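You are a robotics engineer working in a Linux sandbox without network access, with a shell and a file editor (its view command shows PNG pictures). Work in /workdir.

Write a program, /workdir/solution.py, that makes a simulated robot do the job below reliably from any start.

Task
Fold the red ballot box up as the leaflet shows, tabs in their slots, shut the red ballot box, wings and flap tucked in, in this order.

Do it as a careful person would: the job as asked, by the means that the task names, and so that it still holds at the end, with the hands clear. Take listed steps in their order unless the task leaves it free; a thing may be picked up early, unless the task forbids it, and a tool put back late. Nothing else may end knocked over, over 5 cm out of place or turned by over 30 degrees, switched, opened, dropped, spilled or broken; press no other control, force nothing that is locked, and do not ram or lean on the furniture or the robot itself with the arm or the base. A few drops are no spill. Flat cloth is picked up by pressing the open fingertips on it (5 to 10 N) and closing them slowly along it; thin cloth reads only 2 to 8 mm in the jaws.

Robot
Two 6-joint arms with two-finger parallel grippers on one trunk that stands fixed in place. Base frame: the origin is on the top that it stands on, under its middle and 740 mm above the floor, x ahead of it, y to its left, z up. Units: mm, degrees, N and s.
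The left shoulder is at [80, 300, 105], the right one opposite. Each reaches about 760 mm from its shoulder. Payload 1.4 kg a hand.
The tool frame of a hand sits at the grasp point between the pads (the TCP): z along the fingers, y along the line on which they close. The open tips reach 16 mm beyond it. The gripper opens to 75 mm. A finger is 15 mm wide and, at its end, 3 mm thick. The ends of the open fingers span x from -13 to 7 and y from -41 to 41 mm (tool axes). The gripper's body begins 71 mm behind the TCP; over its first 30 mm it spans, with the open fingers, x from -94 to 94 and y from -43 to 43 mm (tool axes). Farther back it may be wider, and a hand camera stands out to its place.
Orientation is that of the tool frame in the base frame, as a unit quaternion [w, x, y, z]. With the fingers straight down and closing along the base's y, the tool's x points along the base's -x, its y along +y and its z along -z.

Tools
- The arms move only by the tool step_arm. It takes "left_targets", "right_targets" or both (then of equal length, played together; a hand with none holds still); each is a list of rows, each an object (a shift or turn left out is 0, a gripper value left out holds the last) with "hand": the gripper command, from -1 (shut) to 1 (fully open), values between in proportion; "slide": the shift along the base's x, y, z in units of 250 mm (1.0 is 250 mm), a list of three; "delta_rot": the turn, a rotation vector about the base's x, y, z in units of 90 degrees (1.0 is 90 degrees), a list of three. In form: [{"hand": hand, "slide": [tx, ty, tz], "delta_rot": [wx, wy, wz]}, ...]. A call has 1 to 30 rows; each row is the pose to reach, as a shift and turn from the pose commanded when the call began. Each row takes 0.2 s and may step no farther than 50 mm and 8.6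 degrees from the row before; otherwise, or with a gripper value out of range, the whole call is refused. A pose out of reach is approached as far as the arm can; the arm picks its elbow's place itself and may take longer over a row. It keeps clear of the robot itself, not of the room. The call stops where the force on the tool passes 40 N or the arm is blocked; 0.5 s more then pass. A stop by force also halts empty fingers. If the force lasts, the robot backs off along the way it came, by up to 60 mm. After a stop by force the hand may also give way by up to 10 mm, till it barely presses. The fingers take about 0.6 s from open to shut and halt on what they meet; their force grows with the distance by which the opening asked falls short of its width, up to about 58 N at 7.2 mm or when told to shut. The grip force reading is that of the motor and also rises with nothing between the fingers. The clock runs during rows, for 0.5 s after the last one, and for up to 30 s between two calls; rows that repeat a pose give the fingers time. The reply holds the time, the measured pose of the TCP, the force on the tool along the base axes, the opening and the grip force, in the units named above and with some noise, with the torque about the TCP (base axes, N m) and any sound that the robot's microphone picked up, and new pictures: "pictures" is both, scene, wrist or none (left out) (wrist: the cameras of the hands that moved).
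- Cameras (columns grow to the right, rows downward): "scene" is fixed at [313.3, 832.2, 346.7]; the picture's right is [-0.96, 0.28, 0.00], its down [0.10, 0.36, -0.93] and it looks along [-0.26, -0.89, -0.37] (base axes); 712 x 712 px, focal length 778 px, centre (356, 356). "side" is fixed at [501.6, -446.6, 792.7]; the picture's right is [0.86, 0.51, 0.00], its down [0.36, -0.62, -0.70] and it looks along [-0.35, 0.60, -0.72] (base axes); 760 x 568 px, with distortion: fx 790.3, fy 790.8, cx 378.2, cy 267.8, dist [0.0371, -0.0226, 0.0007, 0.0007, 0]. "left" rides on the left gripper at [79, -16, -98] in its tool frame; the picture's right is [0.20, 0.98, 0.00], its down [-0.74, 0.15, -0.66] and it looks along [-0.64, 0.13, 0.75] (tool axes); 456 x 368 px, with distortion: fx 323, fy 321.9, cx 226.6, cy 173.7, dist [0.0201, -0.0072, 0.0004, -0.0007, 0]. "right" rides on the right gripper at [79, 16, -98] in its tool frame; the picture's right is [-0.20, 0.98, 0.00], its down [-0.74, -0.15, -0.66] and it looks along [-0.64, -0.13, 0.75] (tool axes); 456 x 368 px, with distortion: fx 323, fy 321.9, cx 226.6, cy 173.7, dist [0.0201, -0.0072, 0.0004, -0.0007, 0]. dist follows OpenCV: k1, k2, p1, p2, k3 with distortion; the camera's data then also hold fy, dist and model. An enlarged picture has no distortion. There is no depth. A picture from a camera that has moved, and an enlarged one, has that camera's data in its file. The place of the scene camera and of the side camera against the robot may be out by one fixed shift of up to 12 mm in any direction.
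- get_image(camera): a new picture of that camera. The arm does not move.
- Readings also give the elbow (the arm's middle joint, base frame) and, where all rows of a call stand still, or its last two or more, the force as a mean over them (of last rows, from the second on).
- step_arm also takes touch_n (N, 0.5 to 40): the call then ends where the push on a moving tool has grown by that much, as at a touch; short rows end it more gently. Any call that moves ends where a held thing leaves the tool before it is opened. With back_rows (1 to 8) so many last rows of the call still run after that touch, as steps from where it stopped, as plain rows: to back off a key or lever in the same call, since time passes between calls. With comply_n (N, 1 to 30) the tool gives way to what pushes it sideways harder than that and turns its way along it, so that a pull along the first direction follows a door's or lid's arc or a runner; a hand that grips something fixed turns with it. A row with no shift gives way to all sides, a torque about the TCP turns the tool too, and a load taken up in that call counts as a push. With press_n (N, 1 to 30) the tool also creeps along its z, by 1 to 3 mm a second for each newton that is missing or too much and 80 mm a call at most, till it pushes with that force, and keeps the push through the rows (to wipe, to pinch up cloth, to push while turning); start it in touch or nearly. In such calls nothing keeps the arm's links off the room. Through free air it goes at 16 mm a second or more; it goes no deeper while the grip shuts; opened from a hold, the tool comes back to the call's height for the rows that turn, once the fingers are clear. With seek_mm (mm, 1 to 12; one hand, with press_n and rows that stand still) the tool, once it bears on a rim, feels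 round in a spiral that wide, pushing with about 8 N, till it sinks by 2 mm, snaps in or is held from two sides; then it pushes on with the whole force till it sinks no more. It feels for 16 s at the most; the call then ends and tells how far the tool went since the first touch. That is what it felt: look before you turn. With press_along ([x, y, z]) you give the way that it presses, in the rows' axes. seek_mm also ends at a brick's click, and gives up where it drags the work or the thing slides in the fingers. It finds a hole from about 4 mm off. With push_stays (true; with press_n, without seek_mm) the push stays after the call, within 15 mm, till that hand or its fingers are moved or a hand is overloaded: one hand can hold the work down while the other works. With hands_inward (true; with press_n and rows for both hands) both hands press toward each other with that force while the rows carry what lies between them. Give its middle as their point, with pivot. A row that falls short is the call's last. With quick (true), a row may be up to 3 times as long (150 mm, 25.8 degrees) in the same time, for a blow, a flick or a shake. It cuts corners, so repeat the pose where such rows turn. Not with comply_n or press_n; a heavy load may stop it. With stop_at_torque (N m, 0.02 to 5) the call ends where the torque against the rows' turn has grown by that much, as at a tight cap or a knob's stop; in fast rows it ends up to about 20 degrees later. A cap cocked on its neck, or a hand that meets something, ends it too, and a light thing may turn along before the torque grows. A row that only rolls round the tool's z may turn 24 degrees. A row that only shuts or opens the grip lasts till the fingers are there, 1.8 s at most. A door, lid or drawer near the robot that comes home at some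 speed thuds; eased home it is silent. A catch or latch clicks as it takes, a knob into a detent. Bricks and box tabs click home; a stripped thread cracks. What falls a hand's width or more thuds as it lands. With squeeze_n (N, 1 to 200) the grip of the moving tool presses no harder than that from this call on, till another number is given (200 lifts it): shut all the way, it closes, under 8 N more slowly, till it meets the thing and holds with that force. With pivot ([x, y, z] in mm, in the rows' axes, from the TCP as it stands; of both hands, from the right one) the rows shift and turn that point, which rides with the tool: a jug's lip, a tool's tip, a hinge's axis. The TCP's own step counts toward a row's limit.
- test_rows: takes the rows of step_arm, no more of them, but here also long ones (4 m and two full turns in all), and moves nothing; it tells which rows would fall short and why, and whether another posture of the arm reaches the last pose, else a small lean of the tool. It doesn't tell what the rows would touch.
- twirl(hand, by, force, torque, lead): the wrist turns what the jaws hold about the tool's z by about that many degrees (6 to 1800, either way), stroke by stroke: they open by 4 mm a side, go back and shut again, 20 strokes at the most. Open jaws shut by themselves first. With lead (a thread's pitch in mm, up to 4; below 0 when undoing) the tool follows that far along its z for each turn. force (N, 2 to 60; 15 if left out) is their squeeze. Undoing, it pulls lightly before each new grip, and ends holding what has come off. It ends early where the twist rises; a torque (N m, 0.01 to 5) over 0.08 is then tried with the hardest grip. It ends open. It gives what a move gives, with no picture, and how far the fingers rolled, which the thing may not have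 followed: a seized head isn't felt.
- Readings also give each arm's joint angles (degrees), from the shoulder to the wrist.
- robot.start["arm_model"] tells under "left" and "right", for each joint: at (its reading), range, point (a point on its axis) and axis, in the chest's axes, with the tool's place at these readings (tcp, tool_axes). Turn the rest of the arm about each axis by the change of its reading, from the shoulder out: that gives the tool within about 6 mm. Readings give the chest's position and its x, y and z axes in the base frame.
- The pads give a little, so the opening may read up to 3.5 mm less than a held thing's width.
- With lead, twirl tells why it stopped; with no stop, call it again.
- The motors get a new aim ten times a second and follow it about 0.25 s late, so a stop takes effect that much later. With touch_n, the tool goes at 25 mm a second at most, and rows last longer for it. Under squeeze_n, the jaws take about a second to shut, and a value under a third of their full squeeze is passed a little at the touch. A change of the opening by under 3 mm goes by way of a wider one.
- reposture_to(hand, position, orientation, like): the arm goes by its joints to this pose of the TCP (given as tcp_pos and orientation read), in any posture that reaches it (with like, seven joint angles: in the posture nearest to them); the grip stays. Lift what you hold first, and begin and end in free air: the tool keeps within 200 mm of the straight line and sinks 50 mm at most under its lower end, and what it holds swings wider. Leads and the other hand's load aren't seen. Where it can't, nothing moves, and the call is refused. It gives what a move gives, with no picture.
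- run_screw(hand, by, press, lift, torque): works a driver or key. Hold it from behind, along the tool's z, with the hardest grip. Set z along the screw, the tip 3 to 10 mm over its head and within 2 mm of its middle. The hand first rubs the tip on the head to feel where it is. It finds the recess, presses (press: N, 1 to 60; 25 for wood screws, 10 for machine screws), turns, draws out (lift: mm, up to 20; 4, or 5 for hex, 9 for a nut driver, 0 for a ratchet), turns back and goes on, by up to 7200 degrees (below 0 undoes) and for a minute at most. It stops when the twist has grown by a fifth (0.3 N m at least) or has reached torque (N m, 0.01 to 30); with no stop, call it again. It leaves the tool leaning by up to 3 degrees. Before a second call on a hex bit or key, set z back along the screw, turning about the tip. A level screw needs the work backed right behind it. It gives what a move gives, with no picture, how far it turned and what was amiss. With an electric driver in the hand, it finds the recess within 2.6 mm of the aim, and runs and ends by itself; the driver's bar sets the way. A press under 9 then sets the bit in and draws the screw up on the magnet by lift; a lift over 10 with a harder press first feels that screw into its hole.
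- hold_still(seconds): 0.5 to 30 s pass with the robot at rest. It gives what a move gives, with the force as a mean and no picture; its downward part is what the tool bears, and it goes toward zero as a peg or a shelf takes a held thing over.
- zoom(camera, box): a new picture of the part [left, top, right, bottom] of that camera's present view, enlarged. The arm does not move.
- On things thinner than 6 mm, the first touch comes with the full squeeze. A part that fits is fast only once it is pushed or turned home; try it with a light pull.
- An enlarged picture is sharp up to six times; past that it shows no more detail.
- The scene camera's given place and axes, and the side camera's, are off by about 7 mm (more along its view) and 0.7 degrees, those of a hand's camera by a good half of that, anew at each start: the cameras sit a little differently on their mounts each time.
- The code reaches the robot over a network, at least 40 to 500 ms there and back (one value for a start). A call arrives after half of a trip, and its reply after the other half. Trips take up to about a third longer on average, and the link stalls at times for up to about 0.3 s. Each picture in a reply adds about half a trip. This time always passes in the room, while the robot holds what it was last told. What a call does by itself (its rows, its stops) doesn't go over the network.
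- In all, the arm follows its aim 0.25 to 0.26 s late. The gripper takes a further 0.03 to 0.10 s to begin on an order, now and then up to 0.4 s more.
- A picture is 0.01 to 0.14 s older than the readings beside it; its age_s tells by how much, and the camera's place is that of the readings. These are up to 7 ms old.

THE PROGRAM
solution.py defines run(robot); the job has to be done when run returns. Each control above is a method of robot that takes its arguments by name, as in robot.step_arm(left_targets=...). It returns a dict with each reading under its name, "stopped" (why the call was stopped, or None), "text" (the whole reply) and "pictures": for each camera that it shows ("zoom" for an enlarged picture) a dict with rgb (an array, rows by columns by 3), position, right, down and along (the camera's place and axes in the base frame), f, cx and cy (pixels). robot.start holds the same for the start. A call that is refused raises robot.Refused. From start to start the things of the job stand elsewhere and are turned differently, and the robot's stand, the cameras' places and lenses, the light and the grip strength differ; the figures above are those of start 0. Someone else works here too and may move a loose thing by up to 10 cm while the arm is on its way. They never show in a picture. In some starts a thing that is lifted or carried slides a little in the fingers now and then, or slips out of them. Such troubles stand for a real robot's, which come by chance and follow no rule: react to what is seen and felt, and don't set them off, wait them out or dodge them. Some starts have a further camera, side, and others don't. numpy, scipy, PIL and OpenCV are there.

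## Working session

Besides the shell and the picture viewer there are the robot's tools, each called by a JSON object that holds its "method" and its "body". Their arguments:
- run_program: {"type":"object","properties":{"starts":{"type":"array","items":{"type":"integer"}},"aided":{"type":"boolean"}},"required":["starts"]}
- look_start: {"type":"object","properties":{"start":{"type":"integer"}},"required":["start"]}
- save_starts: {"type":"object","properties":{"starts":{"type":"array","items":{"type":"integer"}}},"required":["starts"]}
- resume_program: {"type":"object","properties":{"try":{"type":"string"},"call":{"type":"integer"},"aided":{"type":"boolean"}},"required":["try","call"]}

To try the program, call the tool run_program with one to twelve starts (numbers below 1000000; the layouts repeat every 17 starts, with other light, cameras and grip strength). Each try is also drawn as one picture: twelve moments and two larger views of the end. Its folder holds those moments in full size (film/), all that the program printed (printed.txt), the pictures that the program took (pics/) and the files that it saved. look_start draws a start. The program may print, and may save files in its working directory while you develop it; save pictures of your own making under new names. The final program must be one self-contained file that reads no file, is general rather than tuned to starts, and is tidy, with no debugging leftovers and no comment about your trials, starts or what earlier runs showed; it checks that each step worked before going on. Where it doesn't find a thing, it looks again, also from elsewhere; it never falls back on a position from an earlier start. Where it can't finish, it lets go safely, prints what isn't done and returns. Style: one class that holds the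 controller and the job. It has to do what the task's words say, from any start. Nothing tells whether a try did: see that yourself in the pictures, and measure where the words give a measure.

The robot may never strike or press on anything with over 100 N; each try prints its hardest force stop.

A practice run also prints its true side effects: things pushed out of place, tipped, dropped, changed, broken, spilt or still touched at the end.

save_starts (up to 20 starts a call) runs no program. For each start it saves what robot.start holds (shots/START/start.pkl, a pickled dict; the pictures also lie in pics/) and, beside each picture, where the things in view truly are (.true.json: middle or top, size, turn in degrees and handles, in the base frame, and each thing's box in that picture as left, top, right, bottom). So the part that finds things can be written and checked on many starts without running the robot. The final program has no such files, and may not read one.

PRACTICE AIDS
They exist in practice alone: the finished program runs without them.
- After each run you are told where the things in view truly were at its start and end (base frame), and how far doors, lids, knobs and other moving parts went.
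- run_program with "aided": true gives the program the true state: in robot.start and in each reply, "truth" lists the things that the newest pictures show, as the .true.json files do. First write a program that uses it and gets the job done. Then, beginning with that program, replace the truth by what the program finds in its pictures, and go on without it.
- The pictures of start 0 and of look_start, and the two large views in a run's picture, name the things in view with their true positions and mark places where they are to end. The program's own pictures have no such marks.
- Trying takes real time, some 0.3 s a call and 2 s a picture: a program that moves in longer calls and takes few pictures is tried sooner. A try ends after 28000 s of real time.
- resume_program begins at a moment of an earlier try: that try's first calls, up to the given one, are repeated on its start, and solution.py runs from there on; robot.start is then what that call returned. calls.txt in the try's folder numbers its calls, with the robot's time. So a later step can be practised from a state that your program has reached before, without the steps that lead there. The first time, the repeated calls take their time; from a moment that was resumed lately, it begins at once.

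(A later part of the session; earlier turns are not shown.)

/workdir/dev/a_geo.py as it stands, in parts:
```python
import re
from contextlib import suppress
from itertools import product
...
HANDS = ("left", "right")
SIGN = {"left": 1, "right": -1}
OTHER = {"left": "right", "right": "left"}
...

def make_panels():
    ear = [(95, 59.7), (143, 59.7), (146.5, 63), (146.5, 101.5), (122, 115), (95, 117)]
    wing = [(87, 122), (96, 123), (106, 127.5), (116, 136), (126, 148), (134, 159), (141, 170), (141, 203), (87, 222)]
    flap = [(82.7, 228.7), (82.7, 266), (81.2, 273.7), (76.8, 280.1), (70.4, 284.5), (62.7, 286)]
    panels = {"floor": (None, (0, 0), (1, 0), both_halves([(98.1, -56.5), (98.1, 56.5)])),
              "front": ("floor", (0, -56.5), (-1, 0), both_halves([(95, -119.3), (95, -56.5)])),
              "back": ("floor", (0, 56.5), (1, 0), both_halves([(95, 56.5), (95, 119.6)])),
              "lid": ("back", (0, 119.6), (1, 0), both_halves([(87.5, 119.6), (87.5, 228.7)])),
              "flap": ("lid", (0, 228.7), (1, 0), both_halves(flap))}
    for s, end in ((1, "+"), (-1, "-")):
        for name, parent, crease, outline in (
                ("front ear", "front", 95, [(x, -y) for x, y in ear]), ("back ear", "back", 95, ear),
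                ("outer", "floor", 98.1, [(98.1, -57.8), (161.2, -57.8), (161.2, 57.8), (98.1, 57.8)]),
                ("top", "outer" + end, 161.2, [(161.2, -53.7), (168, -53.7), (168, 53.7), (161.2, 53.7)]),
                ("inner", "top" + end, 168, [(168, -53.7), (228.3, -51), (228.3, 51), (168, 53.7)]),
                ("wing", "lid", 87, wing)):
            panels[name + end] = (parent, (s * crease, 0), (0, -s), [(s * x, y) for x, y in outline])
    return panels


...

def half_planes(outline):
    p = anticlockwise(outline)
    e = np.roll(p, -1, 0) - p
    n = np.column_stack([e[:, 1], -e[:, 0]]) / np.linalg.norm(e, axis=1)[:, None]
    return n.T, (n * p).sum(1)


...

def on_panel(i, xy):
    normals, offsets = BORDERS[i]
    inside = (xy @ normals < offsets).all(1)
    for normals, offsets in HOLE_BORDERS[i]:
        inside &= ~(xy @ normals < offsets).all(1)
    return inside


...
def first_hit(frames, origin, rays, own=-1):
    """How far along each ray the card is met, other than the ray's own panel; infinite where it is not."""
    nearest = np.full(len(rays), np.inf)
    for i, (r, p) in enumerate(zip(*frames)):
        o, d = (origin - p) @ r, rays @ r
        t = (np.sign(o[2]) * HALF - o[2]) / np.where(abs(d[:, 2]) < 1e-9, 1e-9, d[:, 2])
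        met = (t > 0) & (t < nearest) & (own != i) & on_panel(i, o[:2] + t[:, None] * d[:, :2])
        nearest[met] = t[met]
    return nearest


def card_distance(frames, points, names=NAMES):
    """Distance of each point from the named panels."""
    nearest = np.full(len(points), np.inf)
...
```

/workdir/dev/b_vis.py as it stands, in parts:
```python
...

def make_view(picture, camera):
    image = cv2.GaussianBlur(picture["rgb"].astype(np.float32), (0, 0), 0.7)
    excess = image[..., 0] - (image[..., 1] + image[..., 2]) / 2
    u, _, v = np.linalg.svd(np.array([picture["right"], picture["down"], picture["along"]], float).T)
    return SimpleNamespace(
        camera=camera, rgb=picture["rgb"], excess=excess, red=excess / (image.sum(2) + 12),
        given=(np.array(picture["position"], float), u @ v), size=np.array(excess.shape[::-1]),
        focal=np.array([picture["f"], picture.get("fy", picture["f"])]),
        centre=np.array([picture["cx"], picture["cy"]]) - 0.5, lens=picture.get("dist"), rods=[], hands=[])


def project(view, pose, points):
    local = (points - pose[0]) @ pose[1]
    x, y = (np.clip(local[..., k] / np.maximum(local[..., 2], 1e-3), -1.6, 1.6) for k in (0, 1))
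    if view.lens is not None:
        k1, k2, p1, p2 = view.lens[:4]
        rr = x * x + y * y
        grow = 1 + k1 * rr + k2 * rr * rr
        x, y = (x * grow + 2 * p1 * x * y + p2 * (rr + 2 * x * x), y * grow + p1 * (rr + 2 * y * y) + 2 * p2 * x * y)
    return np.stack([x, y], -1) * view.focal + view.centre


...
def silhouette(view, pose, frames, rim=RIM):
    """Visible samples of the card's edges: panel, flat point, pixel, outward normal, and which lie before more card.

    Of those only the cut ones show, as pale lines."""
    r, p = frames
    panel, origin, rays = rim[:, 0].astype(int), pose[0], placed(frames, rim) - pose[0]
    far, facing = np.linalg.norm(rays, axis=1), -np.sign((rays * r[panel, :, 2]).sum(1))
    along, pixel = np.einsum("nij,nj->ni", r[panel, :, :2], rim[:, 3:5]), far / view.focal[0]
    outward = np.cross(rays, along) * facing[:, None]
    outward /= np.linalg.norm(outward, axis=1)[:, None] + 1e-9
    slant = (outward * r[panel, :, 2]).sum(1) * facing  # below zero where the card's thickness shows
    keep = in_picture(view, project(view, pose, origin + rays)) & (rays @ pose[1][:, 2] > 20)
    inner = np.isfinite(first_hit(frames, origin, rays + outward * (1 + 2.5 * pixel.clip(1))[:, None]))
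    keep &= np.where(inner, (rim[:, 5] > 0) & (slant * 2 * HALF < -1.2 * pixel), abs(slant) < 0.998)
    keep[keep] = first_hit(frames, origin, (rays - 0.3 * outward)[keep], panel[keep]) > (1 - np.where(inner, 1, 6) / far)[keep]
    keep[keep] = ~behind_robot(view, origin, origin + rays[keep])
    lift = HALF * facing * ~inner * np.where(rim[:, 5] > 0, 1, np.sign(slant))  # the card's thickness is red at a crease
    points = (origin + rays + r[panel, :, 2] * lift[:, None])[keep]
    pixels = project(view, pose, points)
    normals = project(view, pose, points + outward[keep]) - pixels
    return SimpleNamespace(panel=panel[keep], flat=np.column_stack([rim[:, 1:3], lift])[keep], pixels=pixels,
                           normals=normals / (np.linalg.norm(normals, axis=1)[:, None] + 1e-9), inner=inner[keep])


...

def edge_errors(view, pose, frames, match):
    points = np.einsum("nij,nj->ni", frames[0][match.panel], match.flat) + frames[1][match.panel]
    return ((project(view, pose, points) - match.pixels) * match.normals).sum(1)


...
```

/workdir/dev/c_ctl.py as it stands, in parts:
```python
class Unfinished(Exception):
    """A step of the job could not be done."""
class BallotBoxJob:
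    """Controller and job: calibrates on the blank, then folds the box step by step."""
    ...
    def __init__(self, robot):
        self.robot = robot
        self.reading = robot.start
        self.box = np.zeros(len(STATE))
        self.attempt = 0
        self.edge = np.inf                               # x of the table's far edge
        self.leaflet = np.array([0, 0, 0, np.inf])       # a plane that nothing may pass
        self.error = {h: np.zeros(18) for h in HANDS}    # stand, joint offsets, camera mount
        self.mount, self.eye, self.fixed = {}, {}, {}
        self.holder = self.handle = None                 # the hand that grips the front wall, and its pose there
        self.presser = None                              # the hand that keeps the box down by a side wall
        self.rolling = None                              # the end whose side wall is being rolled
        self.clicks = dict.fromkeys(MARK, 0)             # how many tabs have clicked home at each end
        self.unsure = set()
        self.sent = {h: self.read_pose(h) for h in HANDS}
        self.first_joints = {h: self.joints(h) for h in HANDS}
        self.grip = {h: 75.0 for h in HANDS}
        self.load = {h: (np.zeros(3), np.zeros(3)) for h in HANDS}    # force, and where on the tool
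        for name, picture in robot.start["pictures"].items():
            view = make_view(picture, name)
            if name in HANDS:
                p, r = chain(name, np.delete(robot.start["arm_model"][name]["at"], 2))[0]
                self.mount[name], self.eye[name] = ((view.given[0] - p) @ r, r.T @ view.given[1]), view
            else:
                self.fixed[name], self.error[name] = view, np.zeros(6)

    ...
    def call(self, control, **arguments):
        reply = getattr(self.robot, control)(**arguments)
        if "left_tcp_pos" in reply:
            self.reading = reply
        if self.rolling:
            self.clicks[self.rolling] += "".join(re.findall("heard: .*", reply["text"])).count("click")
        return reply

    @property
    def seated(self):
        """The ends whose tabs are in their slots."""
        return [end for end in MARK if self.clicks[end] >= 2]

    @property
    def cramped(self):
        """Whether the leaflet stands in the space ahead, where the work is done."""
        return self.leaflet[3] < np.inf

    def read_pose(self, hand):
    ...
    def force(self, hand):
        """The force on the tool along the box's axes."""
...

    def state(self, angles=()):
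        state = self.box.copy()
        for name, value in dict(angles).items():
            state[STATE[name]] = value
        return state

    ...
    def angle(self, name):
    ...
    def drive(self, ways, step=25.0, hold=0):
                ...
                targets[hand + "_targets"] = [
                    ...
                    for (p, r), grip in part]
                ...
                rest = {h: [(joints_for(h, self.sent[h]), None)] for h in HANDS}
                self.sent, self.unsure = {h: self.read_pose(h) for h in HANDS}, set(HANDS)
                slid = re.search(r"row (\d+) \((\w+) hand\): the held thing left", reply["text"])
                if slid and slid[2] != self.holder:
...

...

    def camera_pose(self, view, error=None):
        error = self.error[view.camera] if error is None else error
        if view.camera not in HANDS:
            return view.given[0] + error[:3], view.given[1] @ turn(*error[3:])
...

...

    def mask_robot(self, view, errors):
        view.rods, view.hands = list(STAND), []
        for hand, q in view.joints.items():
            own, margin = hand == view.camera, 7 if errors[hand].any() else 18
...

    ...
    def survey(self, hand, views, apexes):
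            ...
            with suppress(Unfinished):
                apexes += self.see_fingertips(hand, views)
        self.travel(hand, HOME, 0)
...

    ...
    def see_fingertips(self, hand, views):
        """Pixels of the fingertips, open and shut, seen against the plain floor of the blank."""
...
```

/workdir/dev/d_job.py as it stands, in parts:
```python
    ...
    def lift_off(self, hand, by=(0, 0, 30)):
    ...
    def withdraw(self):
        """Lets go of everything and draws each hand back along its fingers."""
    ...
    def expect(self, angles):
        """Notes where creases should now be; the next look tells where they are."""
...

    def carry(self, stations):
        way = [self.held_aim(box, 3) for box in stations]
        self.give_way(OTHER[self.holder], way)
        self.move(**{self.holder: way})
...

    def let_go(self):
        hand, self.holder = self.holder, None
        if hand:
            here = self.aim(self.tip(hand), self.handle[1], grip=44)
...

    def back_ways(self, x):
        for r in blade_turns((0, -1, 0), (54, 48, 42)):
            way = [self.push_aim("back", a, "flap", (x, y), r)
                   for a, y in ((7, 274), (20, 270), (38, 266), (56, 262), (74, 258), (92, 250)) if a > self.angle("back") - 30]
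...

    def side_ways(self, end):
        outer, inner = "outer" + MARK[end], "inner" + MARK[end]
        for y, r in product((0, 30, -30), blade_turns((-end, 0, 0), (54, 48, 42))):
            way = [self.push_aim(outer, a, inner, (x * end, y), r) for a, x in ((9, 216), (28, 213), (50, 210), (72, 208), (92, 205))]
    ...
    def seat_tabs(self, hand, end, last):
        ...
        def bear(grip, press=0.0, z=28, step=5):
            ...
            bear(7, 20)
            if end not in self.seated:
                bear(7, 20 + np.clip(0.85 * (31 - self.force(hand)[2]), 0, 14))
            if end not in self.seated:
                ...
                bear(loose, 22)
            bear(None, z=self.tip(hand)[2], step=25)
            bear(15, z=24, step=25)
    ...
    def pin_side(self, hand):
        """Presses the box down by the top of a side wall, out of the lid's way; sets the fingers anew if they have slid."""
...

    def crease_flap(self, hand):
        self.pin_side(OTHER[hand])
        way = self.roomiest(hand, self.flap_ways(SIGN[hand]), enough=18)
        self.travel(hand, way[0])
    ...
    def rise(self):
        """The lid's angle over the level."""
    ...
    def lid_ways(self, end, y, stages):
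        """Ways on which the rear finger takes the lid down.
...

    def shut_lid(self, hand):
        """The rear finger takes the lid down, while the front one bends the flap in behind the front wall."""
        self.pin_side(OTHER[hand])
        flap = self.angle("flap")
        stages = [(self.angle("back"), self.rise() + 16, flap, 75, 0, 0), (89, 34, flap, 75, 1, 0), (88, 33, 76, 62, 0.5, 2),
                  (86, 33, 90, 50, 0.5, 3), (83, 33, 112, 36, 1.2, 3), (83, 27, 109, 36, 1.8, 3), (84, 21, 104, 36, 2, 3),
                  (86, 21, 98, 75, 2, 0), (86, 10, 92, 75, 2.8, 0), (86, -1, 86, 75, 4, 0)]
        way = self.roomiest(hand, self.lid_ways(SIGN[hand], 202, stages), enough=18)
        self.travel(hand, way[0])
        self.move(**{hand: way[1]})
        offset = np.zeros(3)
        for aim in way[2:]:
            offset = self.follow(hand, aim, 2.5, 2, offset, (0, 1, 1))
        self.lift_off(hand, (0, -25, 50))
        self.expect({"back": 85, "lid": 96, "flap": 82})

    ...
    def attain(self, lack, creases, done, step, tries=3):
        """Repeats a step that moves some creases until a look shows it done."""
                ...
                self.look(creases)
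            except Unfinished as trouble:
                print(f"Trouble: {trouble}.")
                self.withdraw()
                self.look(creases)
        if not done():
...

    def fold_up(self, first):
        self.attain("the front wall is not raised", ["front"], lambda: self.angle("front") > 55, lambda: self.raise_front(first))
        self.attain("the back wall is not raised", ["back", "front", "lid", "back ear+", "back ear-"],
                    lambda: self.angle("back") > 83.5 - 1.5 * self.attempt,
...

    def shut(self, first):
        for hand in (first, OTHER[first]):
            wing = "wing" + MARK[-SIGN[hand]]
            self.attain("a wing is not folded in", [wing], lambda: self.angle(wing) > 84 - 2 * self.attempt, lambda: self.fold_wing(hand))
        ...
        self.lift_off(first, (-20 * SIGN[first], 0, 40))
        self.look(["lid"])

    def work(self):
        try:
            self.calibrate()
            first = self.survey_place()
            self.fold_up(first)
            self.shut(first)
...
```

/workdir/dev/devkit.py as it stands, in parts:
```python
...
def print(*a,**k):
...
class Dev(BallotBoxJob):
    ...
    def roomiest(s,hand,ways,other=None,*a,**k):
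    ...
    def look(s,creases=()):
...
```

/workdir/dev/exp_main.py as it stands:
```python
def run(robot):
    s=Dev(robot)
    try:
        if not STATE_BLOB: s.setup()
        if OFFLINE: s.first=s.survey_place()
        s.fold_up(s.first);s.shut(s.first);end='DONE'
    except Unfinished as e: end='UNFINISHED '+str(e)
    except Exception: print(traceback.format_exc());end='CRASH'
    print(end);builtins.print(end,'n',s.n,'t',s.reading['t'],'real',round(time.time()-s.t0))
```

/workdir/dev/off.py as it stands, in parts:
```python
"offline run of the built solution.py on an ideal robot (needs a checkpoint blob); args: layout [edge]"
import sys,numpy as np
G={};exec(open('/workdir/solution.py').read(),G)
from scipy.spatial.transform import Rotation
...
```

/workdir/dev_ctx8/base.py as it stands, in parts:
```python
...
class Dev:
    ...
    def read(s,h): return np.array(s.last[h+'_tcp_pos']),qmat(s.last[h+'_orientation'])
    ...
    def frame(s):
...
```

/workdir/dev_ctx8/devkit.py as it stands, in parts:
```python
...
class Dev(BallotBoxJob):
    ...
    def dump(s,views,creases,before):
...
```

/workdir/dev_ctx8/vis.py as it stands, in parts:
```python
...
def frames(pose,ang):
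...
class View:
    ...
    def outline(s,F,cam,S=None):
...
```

```bash
cd /workdir; python3 - <<'E'
p='dev/d_job.py';s=open(p).read()
old=s[s.index('    def shut_lid(self, hand):'):s.index('        way = self.roomiest(hand, self.lid_ways(SIGN[hand], 202')]
new='''    def shut_lid(self, hand):
        """The rear finger takes the lid down, while the front one bends the flap in behind the front wall.

        The fingers then open little by little, lest the flap spring out; the last push draws the back wall upright."""
        self.pin_side(OTHER[hand])
        flap = self.angle("flap")
        wide = np.interp(flap, (59, 69), (75, 55))  # so that the front finger lands on the flap, not beyond its end
        stages = [(self.angle("back"), self.rise() + 16, flap, wide, 0, 0), (89, 34, flap, wide, 1, 0),
                  (88, 33, 76, min(wide, 62), 0.5, 2), (86, 33, 90, 50, 0.5, 3), (83, 33, 112, 36, 1.2, 3),
                  (83, 27, 109, 36, 1.8, 3), (84, 21, 104, 36, 2, 3), (85, 20, 101, 45, 2, 1.5), (86, 20, 98, 55, 2, 0),
                  (86, 19, 97, 65, 2, 0), (86, 17, 96, 75, 2.2, 0), (86, 9, 92, 75, 2.8, 0), (86, -1, 86, 75, 5, 0),
                  (93, -1, 89, 75, 7, 0)]
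'''
s=s.replace(old,new)
s=s.replace('self.expect({"back": 85, "lid": 96, "flap": 82})','self.expect({"back": 89, "lid": 93, "flap": 86})')
old=s[s.index('            if end not in self.seated:\n                bear(7, 20 + np.clip'):s.index('            bear(None, z=')]
new='''            harder = 20 + np.clip(0.85 * (31 - self.force(hand)[2]), 0, 14)
            for grip, press, step in ((7, harder, 5), (7, 22, 25), (loose, 22, 5)):
                if end not in self.seated:
                    bear(grip, press, step=step)
'''
s=s.replace(old,new)
open(p,'w').write(s)
E
cat > dev/exp.py <<'E'
def run(robot):
    s=Dev(robot)
    try:
        hand=OTHER[s.first]
        s.attain("the lid is not shut", ["lid", "flap"], lambda: s.rise() < 4, lambda: s.shut_lid(hand))
        s.lift_off(s.first, (-20 * SIGN[s.first], 0, 40));s.look(["lid"]);end='DONE'
    except Unfinished as e: end='UNFINISHED '+str(e)
    except Exception: print(traceback.format_exc());end='CRASH'
    print(end);builtins.print(end,'n',s.n,'t',s.reading['t'],'real',round(time.time()-s.t0))
E
ls runs/075_start52/ck_5* runs/075_start42/ck_5*; ./mk 075_start52 523
```

```text
runs/075_start42/ck_505.pkl
runs/075_start42/ck_515.pkl
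runs/075_start42/ck_545.pkl
runs/075_start42/ck_592.pkl
runs/075_start52/ck_511.pkl
runs/075_start52/ck_523.pkl
/workdir/runs/075_start52/ck_523.pkl call 523
```

{"method": "resume_program", "body": {"try": "075_start52", "call": 523, "aided": true}}

```text
start 52: the program ran to its end; ended at 1147 s after 41 calls; force stops 0; side effects: none; picture: runs/076_start52/film.png
truly, at the start (base frame, mm): red ballot box middle [133.0, -30.0, 2.0], turned 78.0 degrees; red ballot box left front ear middle [194.0, -165.0, 2.0], turned to -0.0 degrees (shut 90.0, open 0.0); red ballot box right inner wall middle [173.0, 165.0, 2.0], turned to 0.0 degrees (shut 90.0, open 0.0); red ballot box right front ear middle [242.0, 70.0, 2.0], turned to -0.0 degrees (shut 90.0, open 0.0); red ballot box right wall top middle [166.0, 131.0, 2.0], turned to 0.0 degrees (shut 90.0, open 0.0); red ballot box right outer wall middle [159.0, 97.0, 2.0], turned to -0.0 degrees (shut 90.0, open 0.0); red ballot box front wall middle [219.0, -48.0, 2.0], turned to 0.0 degrees (shut 90.0, open 0.0); red ballot box left inner wall middle [94.0, -225.0, 2.0], turned to 0.0 degrees (shut 90.0, open 0.0); red ballot box left wall top middle [100.0, -192.0, 2.0], turned to 0.0 degrees (shut 90.0, open 0.0); red ballot box left outer wall middle [107.0, -158.0, 2.0], turned to -0.0 degrees (shut 90.0, open 0.0); red ballot box right back ear middle [73.0, 105.0, 2.0], turned to -0.0 degrees (shut 90.0, open 0.0); red ballot box left back ear middle [25.0, -130.0, 2.0], turned to 0.0 degrees (shut 90.0, open 0.0)
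truly, at the end (base frame, mm): red ballot box middle [235.0, 2.0, 2.0], turned -92.0 degrees; red ballot box left wall top middle [239.0, 97.0, 65.0], turned to 84.0 degrees (shut 90.0, open 0.0); red ballot box left outer wall middle [239.0, 100.0, 33.0], turned to 89.6 degrees (shut 90.0, open 0.0); red ballot box left lid wing middle [241.0, 89.0, 39.0], turned to 89.1 degrees (shut 90.0, open 0.0); red ballot box left inner wall middle [239.0, 93.0, 34.0], turned to 95.3 degrees (shut 90.0, open 0.0); red ballot box right wall top middle [232.0, -93.0, 65.0], turned to 81.2 degrees (shut 90.0, open 0.0); red ballot box right outer wall middle [232.0, -97.0, 33.0], turned to 89.6 degrees (shut 90.0, open 0.0); red ballot box right inner wall middle [232.0, -90.0, 35.0], turned to 98.1 degrees (shut 90.0, open 0.0); red ballot box right lid wing middle [234.0, -86.0, 39.0], turned to 89.1 degrees (shut 90.0, open 0.0); red ballot box lid middle [236.0, 2.0, 62.0], turned to 92.5 degrees (shut 90.0, open 0.0); red ballot box back wall middle [292.0, 0.0, 33.0], turned to 89.9 degrees (shut 90.0, open 0.0); red ballot box front wall middle [179.0, 4.0, 33.0], turned to 90.2 degrees (shut 90.0, open 0.0)
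truly, parts that move: red ballot box left front ear turns from 90 (shut) to 0 (open) degrees: -0 at the start, -0.3 to 163.8 on the way, 89.5 at the end; red ballot box right inner wall turns from 90 (shut) to 0 (open) degrees: 0 at the start, -0.1 to 110.4 on the way, 98.1 at the end; red ballot box right front ear turns from 90 (shut) to 0 (open) degrees: -0 at the start, -0.4 to 158.6 on the way, 90 at the end; red ballot box right wall top turns from 90 (shut) to 0 (open) degrees: 0 at the start, 0 to 93.7 on the way, 81.2 at the end; red ballot box right outer wall turns from 90 (shut) to 0 (open) degrees: -0 at the start, -0.5 to 90.4 on the way, 89.6 at the end; red ballot box front wall turns from 90 (shut) to 0 (open) degrees: 0 at the start, 0 to 134.4 on the way, 90.2 at the end; red ballot box left inner wall turns from 90 (shut) to 0 (open) degrees: 0 at the start, 0 to 106.5 on the way, 95.3 at the end; red ballot box left wall top turns from 90 (shut) to 0 (open) degrees: 0 at the start, 0 to 93.5 on the way, 84 at the end
DONE n 564 t 1146.1 real 101
```

```bash
cd /workdir; sed 's/fe[+-]=[^w]*//' runs/076_start52/log.txt | cut -c1-110 | tail -28; cat dev/a_geo.py dev/b_vis.py dev/c_ctl.py dev/d_job.py > /tmp/all.py; awk 'length>120' /tmp/all.py | wc -l; awk 'length>120{print FILENAME":"FNR": "length}' dev/[abcd]_*.py | tr '\n' ' '; python3 - <<'E'
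import ast,re,collections
src=open('/tmp/all.py').read();t=ast.parse(src)
words=collections.Counter(re.findall(r'\w+',src))
for n in ast.walk(t):
    if isinstance(n,(ast.FunctionDef,)) and words[n.name]<2: print('unused',n.name)
    if isinstance(n,ast.Assign):
        for x in n.targets:
            if isinstance(x,ast.Name) and words[x.id]<2: print('unused',x.id)
    if isinstance(n,ast.FunctionDef):
        names=collections.Counter(m.id for m in ast.walk(n) if isinstance(m,ast.Name))
        loads={m.id for m in ast.walk(n) if isinstance(m,ast.Name) and isinstance(m.ctx,ast.Load)}
        for a in n.args.args:
            if a.arg not in loads and a.arg!='self': print('unused arg',n.name,a.arg)
        for k in names:
            if k not in loads and k!='_': print('unused local',n.name,k)
        if not ast.get_docstring(n) and len(n.body)>3: print('no doc',n.name)
E
```

```text
 lack[-0,-0,-0]off[0,9,6]#531 L[26,-30,101]f[0,-3,1]g50 [235,1,2] -92/0 B=91 L=58 P=101
 lack[-0,-2,-4]off[0,9,6]#532 L[25,-19,108]f[0,-4,3]g34 [235,1,2] -92/0 B=84 L=62 P=113
 lack[-0,-2,-3]off[0,7,3]#533 L[26,-19,106]f[2,-4,2]g36 [235,1,2] -92/0 B=84 L=63 P=111
 lack[-0,-1,-1]off[0,6,1]#534 L[26,-20,104]f[-0,-3,2]g36 [236,1,2] -92/0 B=84 L=64 P=112
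 lack[-0,-2,-3]off[0,6,1]#535 L[26,-23,99]f[0,-3,4]g36 [236,1,2] -92/0 B=84 L=68 P=108
 lack[-0,-2,-1]off[0,4,-1]#536 L[26,-24,97]f[-0,-2,3]g36 [236,1,2] -92/0 B=84 L=69 P=108
 lack[-0,-4,-3]off[0,4,-1]#537 L[26,-27,91]f[-0,-3,2]g36 [236,1,2] -92/0 B=84 L=74 P=104
 lack[-0,-3,-1]off[0,1,-3]#538 L[26,-27,89]f[0,-2,2]g36 [236,1,2] -92/0 B=84 L=76 P=103
 lack[-0,-2,-1]off[0,-1,-4]#539 L[26,-28,89]f[0,-1,3]g36 [236,1,2] -92/0 
 lack[0,-4,0]off[0,-1,-4]#540 L[25,-32,85]f[0,-0,2]g45 [236,1,2] -92/0 B=84 L=77 P=96
 lack[0,-3,0]off[0,-4,-3]#541 L[25,-33,85]f[-1,1,1]g45 [236,1,2] -92/0 
 lack[0,-2,-0]off[0,-6,-3]#542 L[25,-34,85]f[0,1,1]g45 [236,1,2] -92/0 
 lack[-0,4,1]off[0,-6,-3]#543 L[27,-45,82]f[1,1,2]g55 [236,1,2] -92/0 B=84 L=79 P=95
 lack[-0,3,1]off[0,-3,-3]#544 L[26,-44,82]f[-1,-1,2]g55 [236,1,2] -92/0 
 lack[-0,2,1]off[0,-1,-2]#545 L[26,-43,81]f[-1,1,2]g55 [236,1,2] -92/0 
 lack[0,0,0]off[0,1,-1]#546 L[25,-46,78]f[1,1,2]g65 [236,1,2] -92/0 
 lack[0,-2,-1]off[0,1,-1]#547 L[25,-49,75]f[-0,1,2]g75 [236,1,2] -92/0 B=84 L=80 P=95
 lack[0,-2,-1]off[0,-1,-2]#548 L[25,-49,75]f[-0,1,3]g75 [236,1,2] -92/0 
 lack[0,-0,1]off[0,-1,-2]#549 L[24,-54,61]f[-0,2,2]g75 [236,1,2] -92/0 B=84 L=90 P=89
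 lack[0,0,-1]off[0,-1,-2]#550 L[24,-55,49]f[-0,-1,7]g75 [236,1,2] -92/0 B=84 L=98 P=81
 lack[0,-6,-2]off[0,-1,-2]#551 L[25,-57,50]f[1,5,6]g75 [236,1,2] -92/0 B=86 L=96 P=83
 lack[0,-5,-1]off[0,-6,-4]#552 L[25,-58,49]f[1,3,7]g75 [236,1,2] -92/0 B=87 L=95 P=84
 lack[0,-2,-1]off[0,-10,-5]#553 L[25,-61,49]f[0,4,6]g75 [236,1,2] -92/0 B=90 L=92 P=87
look#558 R[89,-8,68]f[0,-1,23]g0 [236,1,2] -92/0 B=90 L=92 P=87 w+=89 w-=89
 see x1 ag0.88 least0.29 21s 
look#564  [235,2,2] -92/0 B=90 L=92 P=87? w+=89 w-=89
 see x1 ag0.88 least0.29 19s ERR L-3
DONE
59
dev/a_geo.py:173: 125 dev/a_geo.py:176: 124 dev/a_geo.py:251: 122 dev/b_vis.py:69: 127 dev/b_vis.py:71: 121 dev/b_vis.py:90: 128 dev/b_vis.py:96: 122 dev/b_vis.py:112: 129 dev/c_ctl.py:120: 128 dev/c_ctl.py:196: 129 dev/c_ctl.py:215: 121 dev/c_ctl.py:239: 122 dev/c_ctl.py:307: 121 dev/c_ctl.py:341: 125 dev/c_ctl.py:348: 123 dev/c_ctl.py:358: 123 dev/c_ctl.py:372: 122 dev/c_ctl.py:373: 127 dev/c_ctl.py:374: 125 dev/c_ctl.py:384: 121 dev/c_ctl.py:390: 127 dev/c_ctl.py:391: 126 dev/c_ctl.py:395: 125 dev/c_ctl.py:421: 122 dev/c_ctl.py:487: 130 dev/c_ctl.py:545: 122 dev/d_job.py:85: 125 dev/d_job.py:93: 127 dev/d_job.py:103: 123 dev/d_job.py:126: 127 dev/d_job.py:131: 125 dev/d_job.py:150: 127 dev/d_job.py:157: 122 dev/d_job.py:171: 122 dev/d_job.py:178: 124 dev/d_job.py:182: 124 dev/d_job.py:198: 129 dev/d_job.py:212: 131 dev/d_job.py:257: 121 dev/d_job.py:289: 128 dev/d_job.py:291: 129 dev/d_job.py:296: 122 dev/d_job.py:334: 124 dev/d_job.py:356: 134 dev/d_job.py:370: 128 dev/d_job.py:389: 125 dev/d_job.py:392: 123 dev/d_job.py:425: 130 dev/d_job.py:459: 127 dev/d_job.py:460: 128 dev/d_job.py:469: 121 dev/d_job.py:476: 126 dev/d_job.py:477: 127 dev/d_job.py:482: 123 dev/d_job.py:498: 124 dev/d_job.py:533: 126 dev/d_job.py:556: 124 dev/d_job.py:627: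 129 dev/d_job.py:638: 138 no doc make_panels
no doc half_planes
no doc on_panel
no doc make_view
no doc project
unused local silhouette p
no doc grow
unused __init__
no doc __init__
no doc call
no doc camera_pose
unused arg survey apexes
unused local survey apexes
no doc carry
no doc crease_flap
no doc shut
no doc follow
no doc model
```

```bash
cd /workdir; cp dev/exp_main.py dev/exp.py; mkdir -p dev/bak076; cp dev/[abcd]_*.py dev/bak076/; python3 - <<'E'
def edit(p,*pairs):
    s=open(p).read()
    for a,b in pairs:
        assert s.count(a)==1,(p,a,s.count(a))
        s=s.replace(a,b)
    open(p,'w').write(s)
edit('dev/a_geo.py',
('import re\n','''"""Folds the red ballot box from its flat blank, seats the tabs, and shuts it with wings and flap tucked in.

The arms and cameras are first calibrated on the blank. A model of the card's panels is fitted to pictures after every
step, and a step is repeated until the fit shows it done. Units: mm, degrees, N.
"""
import re
'''),
('def make_panels():\n','def make_panels():\n    """The panels of the blank, each after its parent."""\n'),
('def half_planes(outline):\n','def half_planes(outline):\n    """Outward normals and offsets of the sides of a convex outline."""\n'),
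('def on_panel(i, xy):\n','def on_panel(i, xy):\n    """Which points of the flat blank belong to a panel."""\n'),
('    return nearest\n\n\n\ndef crease_options','    return nearest\n\n\ndef crease_options'),
)
edit('dev/b_vis.py',
('def make_view(picture, camera):\n','def make_view(picture, camera):\n    """A picture\'s redness, with the data of its camera."""\n'),
('def project(view, pose, points):\n','def project(view, pose, points):\n    """The pixels of points in the base frame."""\n'),
('    r, p = frames\n    panel, origin','    r = frames[0]\n    panel, origin'),
('def edge_errors(view, pose, frames, match):\n','def edge_errors(view, pose, frames, match):\n    """How many pixels each matched edge lies beside the place where it was found."""\n'),
)
edit('dev/c_ctl.py',
('''        reply = getattr(self.robot, control)(**arguments)
''','''        """Uses a control of the robot; keeps the readings and counts the clicks of the tabs."""
        try:
            reply = getattr(self.robot, control)(**arguments)
        except self.robot.Refused as refusal:
            self.lose_track()
            raise Unfinished(f"the robot refused {control} ({refusal})") from refusal
'''),
('''    @property
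    def seated(self):''','''    def lose_track(self):
        """After a stop the commanded poses are known only roughly."""
        self.sent, self.unsure = {h: self.read_pose(h) for h in HANDS}, set(HANDS)

    @property
    def seated(self):'''),
('''                self.sent, self.unsure = {h: self.read_pose(h) for h in HANDS}, set(HANDS)
                slid''','''                self.lose_track()
                slid'''),
('apexes += self.see_fingertips(hand, views)','apexes.extend(self.see_fingertips(hand, views))'),
('    def camera_pose(self, view, error=None):\n','    def camera_pose(self, view, error=None):\n        """Where the camera of a view truly was."""\n'),
('    def mask_robot(self, view, errors):\n','    def mask_robot(self, view, errors):\n        """Stores with a view the parts of the robot that may hide the card."""\n'),
('    def state(self, angles=()):\n','    def state(self, angles=()):\n        """The box\'s state with some creases at other angles."""\n'),
('        self.unsure = set()\n','        self.unsure = set()                              # the hands whose commanded pose is not known\n'),
)
edit('dev/d_job.py',
('    def carry(self, stations):\n','    def carry(self, stations):\n        """Slides the held box through some stations and sets it down."""\n'),
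('    def let_go(self):\n','    def let_go(self):\n        """Releases the front wall, if it is held."""\n'),
('    def crease_flap(self, hand):\n','    def crease_flap(self, hand):\n        """Bends the flap well over and lets it spring back."""\n'),
('    def back_ways(self, x):\n','    def back_ways(self, x):\n        """Ways on which the shut fingers lift flap and lid, and then slide down to push the back wall over."""\n'),
('    def side_ways(self, end):\n','    def side_ways(self, end):\n        """Ways on which the shut fingers lift a side wall by its far end."""\n'),
('    def fold_up(self, first):\n','    def fold_up(self, first):\n        """Front wall, back wall, then at each end the ears and the side wall over them."""\n'),
('    def shut(self, first):\n','    def shut(self, first):\n        """Wings, flap and lid; then the hands go clear and look at the result."""\n'),
('''        self.look(["lid"])

    def work(self):
''','''        self.look(["lid"])
        if self.rise() > 10:
            raise Unfinished("the lid has not stayed shut")

    def work(self):
        """Does the whole job, or lets go and tells what is not done."""
'''),
('''        except Unfinished as trouble:
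            self.withdraw()
            print(f"Not done: {trouble}.")
''','''            print("The ballot box is folded and shut.")
        except (Unfinished, ValueError) as trouble:
            self.withdraw()
            print(f"Not done, the ballot box is not folded and shut: {trouble}.")
'''),
)
E
cat > mkfinal <<'E'
#!/usr/bin/env python3
"final build: no devkit"
import re
src=''.join(open(f'/workdir/dev/{n}.py').read() for n in('a_geo','b_vis','c_ctl','d_job'))
src=re.sub(r'(?m)^ *self\.trace\(.*\n','',src).rstrip('\n')+'\n\n\ndef run(robot):\n    BallotBoxJob(robot).work()\n'
src=re.sub(r'\n+(# -{20,} )',r'\n\n\n\1',src)
src=re.sub(r'\n+(class )',r'\n\n\n\1',src)
src=re.sub(r'(?m)^(#.*)\n\n(def )',r'\1\n\n\n\2',src)
open('/workdir/solution.py','w').write(src);compile(src,'solution.py','exec')
E
chmod +x mkfinal
cat > /tmp/wrap.py <<'E'
import ast,sys,io,tokenize
LIM=120
for p in ['dev/a_geo.py','dev/b_vis.py','dev/c_ctl.py','dev/d_job.py']:
    src=open('/workdir/'+p).read();pre='class X:\n' if 'd_job' in p else ''
    ref=ast.dump(ast.parse(pre+src));skip=set()
    while True:
        lines=(pre+src).split('\n')
        long=[i for i,l in enumerate(lines) if len(l)>LIM and l not in skip]
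        if not long: break
        i=long[0];stack=[];cands=[]
        toks=list(tokenize.generate_tokens(io.StringIO(pre+src).readline))
        for k,t in enumerate(toks):
            if t.start[0]==i+1 and stack and t.type!=tokenize.COMMENT and t.type!=tokenize.NL and toks[k-1].end[0]==i+1:
                pv=toks[k-1]
                if pv.string==',' or t.string in('for','if','else','and','or') or (t.string in('+','-') and pv.end[1]<t.start[1] and toks[k+1].start[1]>t.end[1]) or t.string in('@','*') and pv.end[1]<t.start[1] and toks[k+1].start[1]>t.end[1]:
                    ind=stack[-1]+1;rest=len(lines[i])-t.start[1]
                    if pv.end[1]<=LIM and ind+rest<=LIM and t.start[1]-ind>12 and t.string not in ')]}':
                        pen=len(stack)*100+{'for':-30,'if':-20,'@':25,'*':25,'+':10,'-':10}.get(t.string if pv.string!=',' else ',',0)-t.start[1]/10
                        cands.append((pen,pv.end[1],t.start[1],ind,len(stack)))
            if t.type==tokenize.OP and t.string in '([{': stack.append(t.start[1])
            if t.type==tokenize.OP and t.string in ')]}': stack.pop()
        if not cands: print('MANUAL',p,lines[i]);skip.add(lines[i]);continue
        _,a,b,ind,d=min(cands)
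        lines[i:i+1]=[lines[i][:a],' '*ind+lines[i][b:]]
        print(lines[i][-60:].rjust(60),'//',lines[i+1].strip()[:70],ind)
        src='\n'.join(lines)[len(pre):]
    assert ast.dump(ast.parse(pre+src))==ref
    if len(sys.argv)>1: open('/workdir/'+p,'w').write(src)
E
python3 /tmp/wrap.py
```

```text
p.interp(z, [-f[0] for f in FINGER], [f[k] for f in FINGER]) // for k in (1, 2)]] 46
p.interp(z, [-f[0] for f in FINGER], [f[k] for f in FINGER]) // for k in (1, 2)]] 45
.array(inward) - [0, 0, cosd(lean)]) + sind(slant) * across, // side * across) 17
p] = first_hit(frames, origin, (rays - 0.3 * outward)[keep], // panel[keep]) > (1 - np.where(inner, 1, 6) / far)[keep] 27
  lift = HALF * facing * ~inner * np.where(rim[:, 5] > 0, 1, // np.sign(slant))  # the card's thickness is red at a crease 45
 clear = np.where(edge.inner[:, None], (pale, flanks > RED), // (step, (red[:, 2:-14] > RED) & (red[:, 14:-2] < RED))) 31
[found], flat=edge.flat[found], normals=edge.normals[found], // sought=edge.panel, 27
MANUAL dev/b_vis.py     """For every other pixel the area that it stands for at the box: positive if red, else negative unless the robot hides it."""
touch, load=(push * aim.load[0], aim.load[1]), grip=aim.grip // if grip is None else grip) 31
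 root) + 3, gap(np.vstack([middle, tool]), STAND_BALLS) + 3, // gap(np.vstack([root, middle, tool]), rest)) 16
q, aim.grip or 0, panel_frames(aim.state), other, aim.touch, // asked)) 47
MANUAL dev/c_ctl.py         """Goes through aims and corrects, along the free axes, for what the soft arm lacks; gives the last correction."""
                     view.rods += [(a, b, size + margin - 3) // for a, b, size in arm_rods(hand, q, errors[hand])[:9 if own else 12]] 26
:], 3), "x": shift, "y": shift, "yaw": shift / 2, "front": 0 // if self.holder else 10, 18
MANUAL dev/c_ctl.py         """How much of the red the box covers in a state, less what it covers of the rest and how unlikely the state is."""
                                 moves = [steps[STATE[name]] // for name in ("x", "y", "yaw", "front", "back", "lid", "flap", "back ea 17
     options = sorted(crease_options(state, crease, spread), // key=lambda option: self.rating(views, option, spread)) 29
                        state = max([state] + options[-32:], // key=lambda option: self.rating(views, option, spread) + 60 * (option i 24
w, view.pose, panel_frames(option), RIM[borne], RIM[~borne]) // for view in views)) 30
urn [((v.pose[0] + e[:3], v.pose[1] @ turn(*e[3:])), frames) // for v, e in zip(views, x[n:].reshape(-1, 6))] 20
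MANUAL dev/c_ctl.py         fit.x, fit.agreement, fit.least = fit.x[:n], agreed.sum() / max(100, sought.sum()), ((agreed + 5) / (sought + 5)).min()
rating = self.rating(views, fit.x - np.eye(n)[STATE["lid"]], // spread) + EDGE_WORTH * (agreed - 0.35 * sought).sum() 33
MANUAL dev/c_ctl.py         """The best fit to some views; where the named creases do not explain them, the box or any other crease has moved."""
 fit.doubt[:2].max() < 2.8 and all(fit.doubt[STATE[c]] < 2.2 // for c in creases[:1]): 74
                     if all(self.survey(hand, views, apexes) // for hand in HANDS) and np.median(self.adjust(views, apexes, (5, 3, 3)) 19
nd, y, 42), turn(z=roll) @ axes((0, -lean, -1), (0, -1, 0)), // grip=75)] 45
ray([(135, 25), (135, -35), (80, -25), (80, -90), (125, 90), // (30, -35)]) * (end, 1), (0, end) 37
(r[2, 0])), r, 3.5 * along @ turn(z=box[3]) - (0, 0, 11), 0, // box=box, 32
roomiest(OTHER[near], self.drag_ways(OTHER[near], stations), // self.sweep(near, ways[near])) 42
MANUAL dev/d_job.py         """Ways on which the outer finger bears flat against the front wall's cut edge and turns with it, from the table up."""
im(place, turn(x=-0.7 * angle) @ r, frame @ (0, 11, up), 30, // (0, -15 * np.sign(r[1, 1]), 0), 36
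MANUAL dev/d_job.py         """An aim drawn back along the fingers till their tips are no lower than the table, unless they are beyond its edge."""
[(max(-4, first - 12), -110)] + [(a, min(-104, a / 6 - 112)) // for a in (12, 30, 50, 70, 90, 110, 126, 138) 50
MANUAL dev/d_job.py         """Makes room for a finger under the front wall, at the table's edge if that is ahead, and folds the wall over."""
elf.overhang_lack(hand)) < 10 and abs(self.box[3] - yaw) < 8 // and abs(self.box[1]) < 55, 24
lank could not be turned", (), lambda: self.stands_at(goal), // lambda: self.drag_blank(goal), 7) 24
f.off_leaflet(placed(panel_frames(np.r_[box, self.box[4:]]), // CORNERS)).min()) 73
ind(lean), 0, -cosd(lean)), (side, 0, 0)), grip=44, box=box, // touch=["front"]) 31
MANUAL dev/d_job.py         """Has a hand hold the box at a goal (x, y, yaw), by a leaning grip at x; changes grips on the way if it must."""
274), (20, 270), (38, 266), (56, 262), (74, 258), (92, 250)) // if a > self.angle("back") - 30] 19
 a, "back", (x, 111), r, {"lid": min(0, 125 - a)}, ["lid"]), // (0, 0, 0), push) 31
MANUAL dev/d_job.py         """One hand tilts the blank and then keeps it down; the other gets under the flap and folds the back wall over."""
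MANUAL dev/d_job.py         """Folds an ear far in, so that it springs back to a right angle; one that is bent back is first brought forward."""
      way = [self.push_aim(outer, a, inner, (x * end, y), r) // for a, x in ((9, 216), (28, 213), (50, 210), (72, 208), (92, 205))] 19
and: [self.moved(a, (12 * end, 0, -8)) for a in way[:-4:-1]] // + [self.moved(way[-3], (45 * end, 0, -10))]}) 21
MANUAL dev/d_job.py         """Ways on which one finger takes the inner wall round; a stage is the outer wall's angle, the roll, and the lean."""
36), (82, 18, 32), (90, 38, 26), (90, 62, 22), (90, 86, 20), // (90, 108, 16), 18
MANUAL dev/d_job.py         """Pinches the double wall and bears down; till the tabs click, lets the jaws slide down it; then presses its top home."""
not raised", [outer, *ears], lambda: self.angle(outer) > 28, // lambda: self.raise_side(hand)) 20
["back"], lambda: self.angle("back") > 84 - 3 * self.attempt // or self.seated, 20
MANUAL dev/d_job.py         """Ways in from the side of the upright lid; a stage is the place on the lid, opening, wing's angle, force on it.
, 2.8), (90, 156, 34, 56, 86, 3), (70, 160, 33, 48, 116, 3), // (59, 160, 25, 34, 138, 2), 18
5, 0), (54, 160, 22, 27, 161, 0), (54, 160, 36, 41, 140, 0), // (56, 160, 50, 55, 120, 0), 18
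:, 1] @ lid[:, 2]) * grip / 2, 0), {wing: angle, **upright}, // touch=[wing, "lid"]) 28
MANUAL dev/d_job.py         """Presses the box down by the top of a side wall, out of the lid's way; sets the fingers anew if they have slid."""
n - angle - 3)) @ axes((end * sind(slant), -cosd(slant), 0), // (side * end, 0, 0)) 69
MANUAL dev/d_job.py         A stage gives the back wall's angle, the lid's rise, the flap's angle, the opening, and the push on lid and flap."""
is not raised", ["front"], lambda: self.angle("front") > 55, // lambda: self.raise_front(first)) 20
", [wing], lambda: self.angle(wing) > 84 - 2 * self.attempt, // lambda: self.fold_wing(hand)) 24
```

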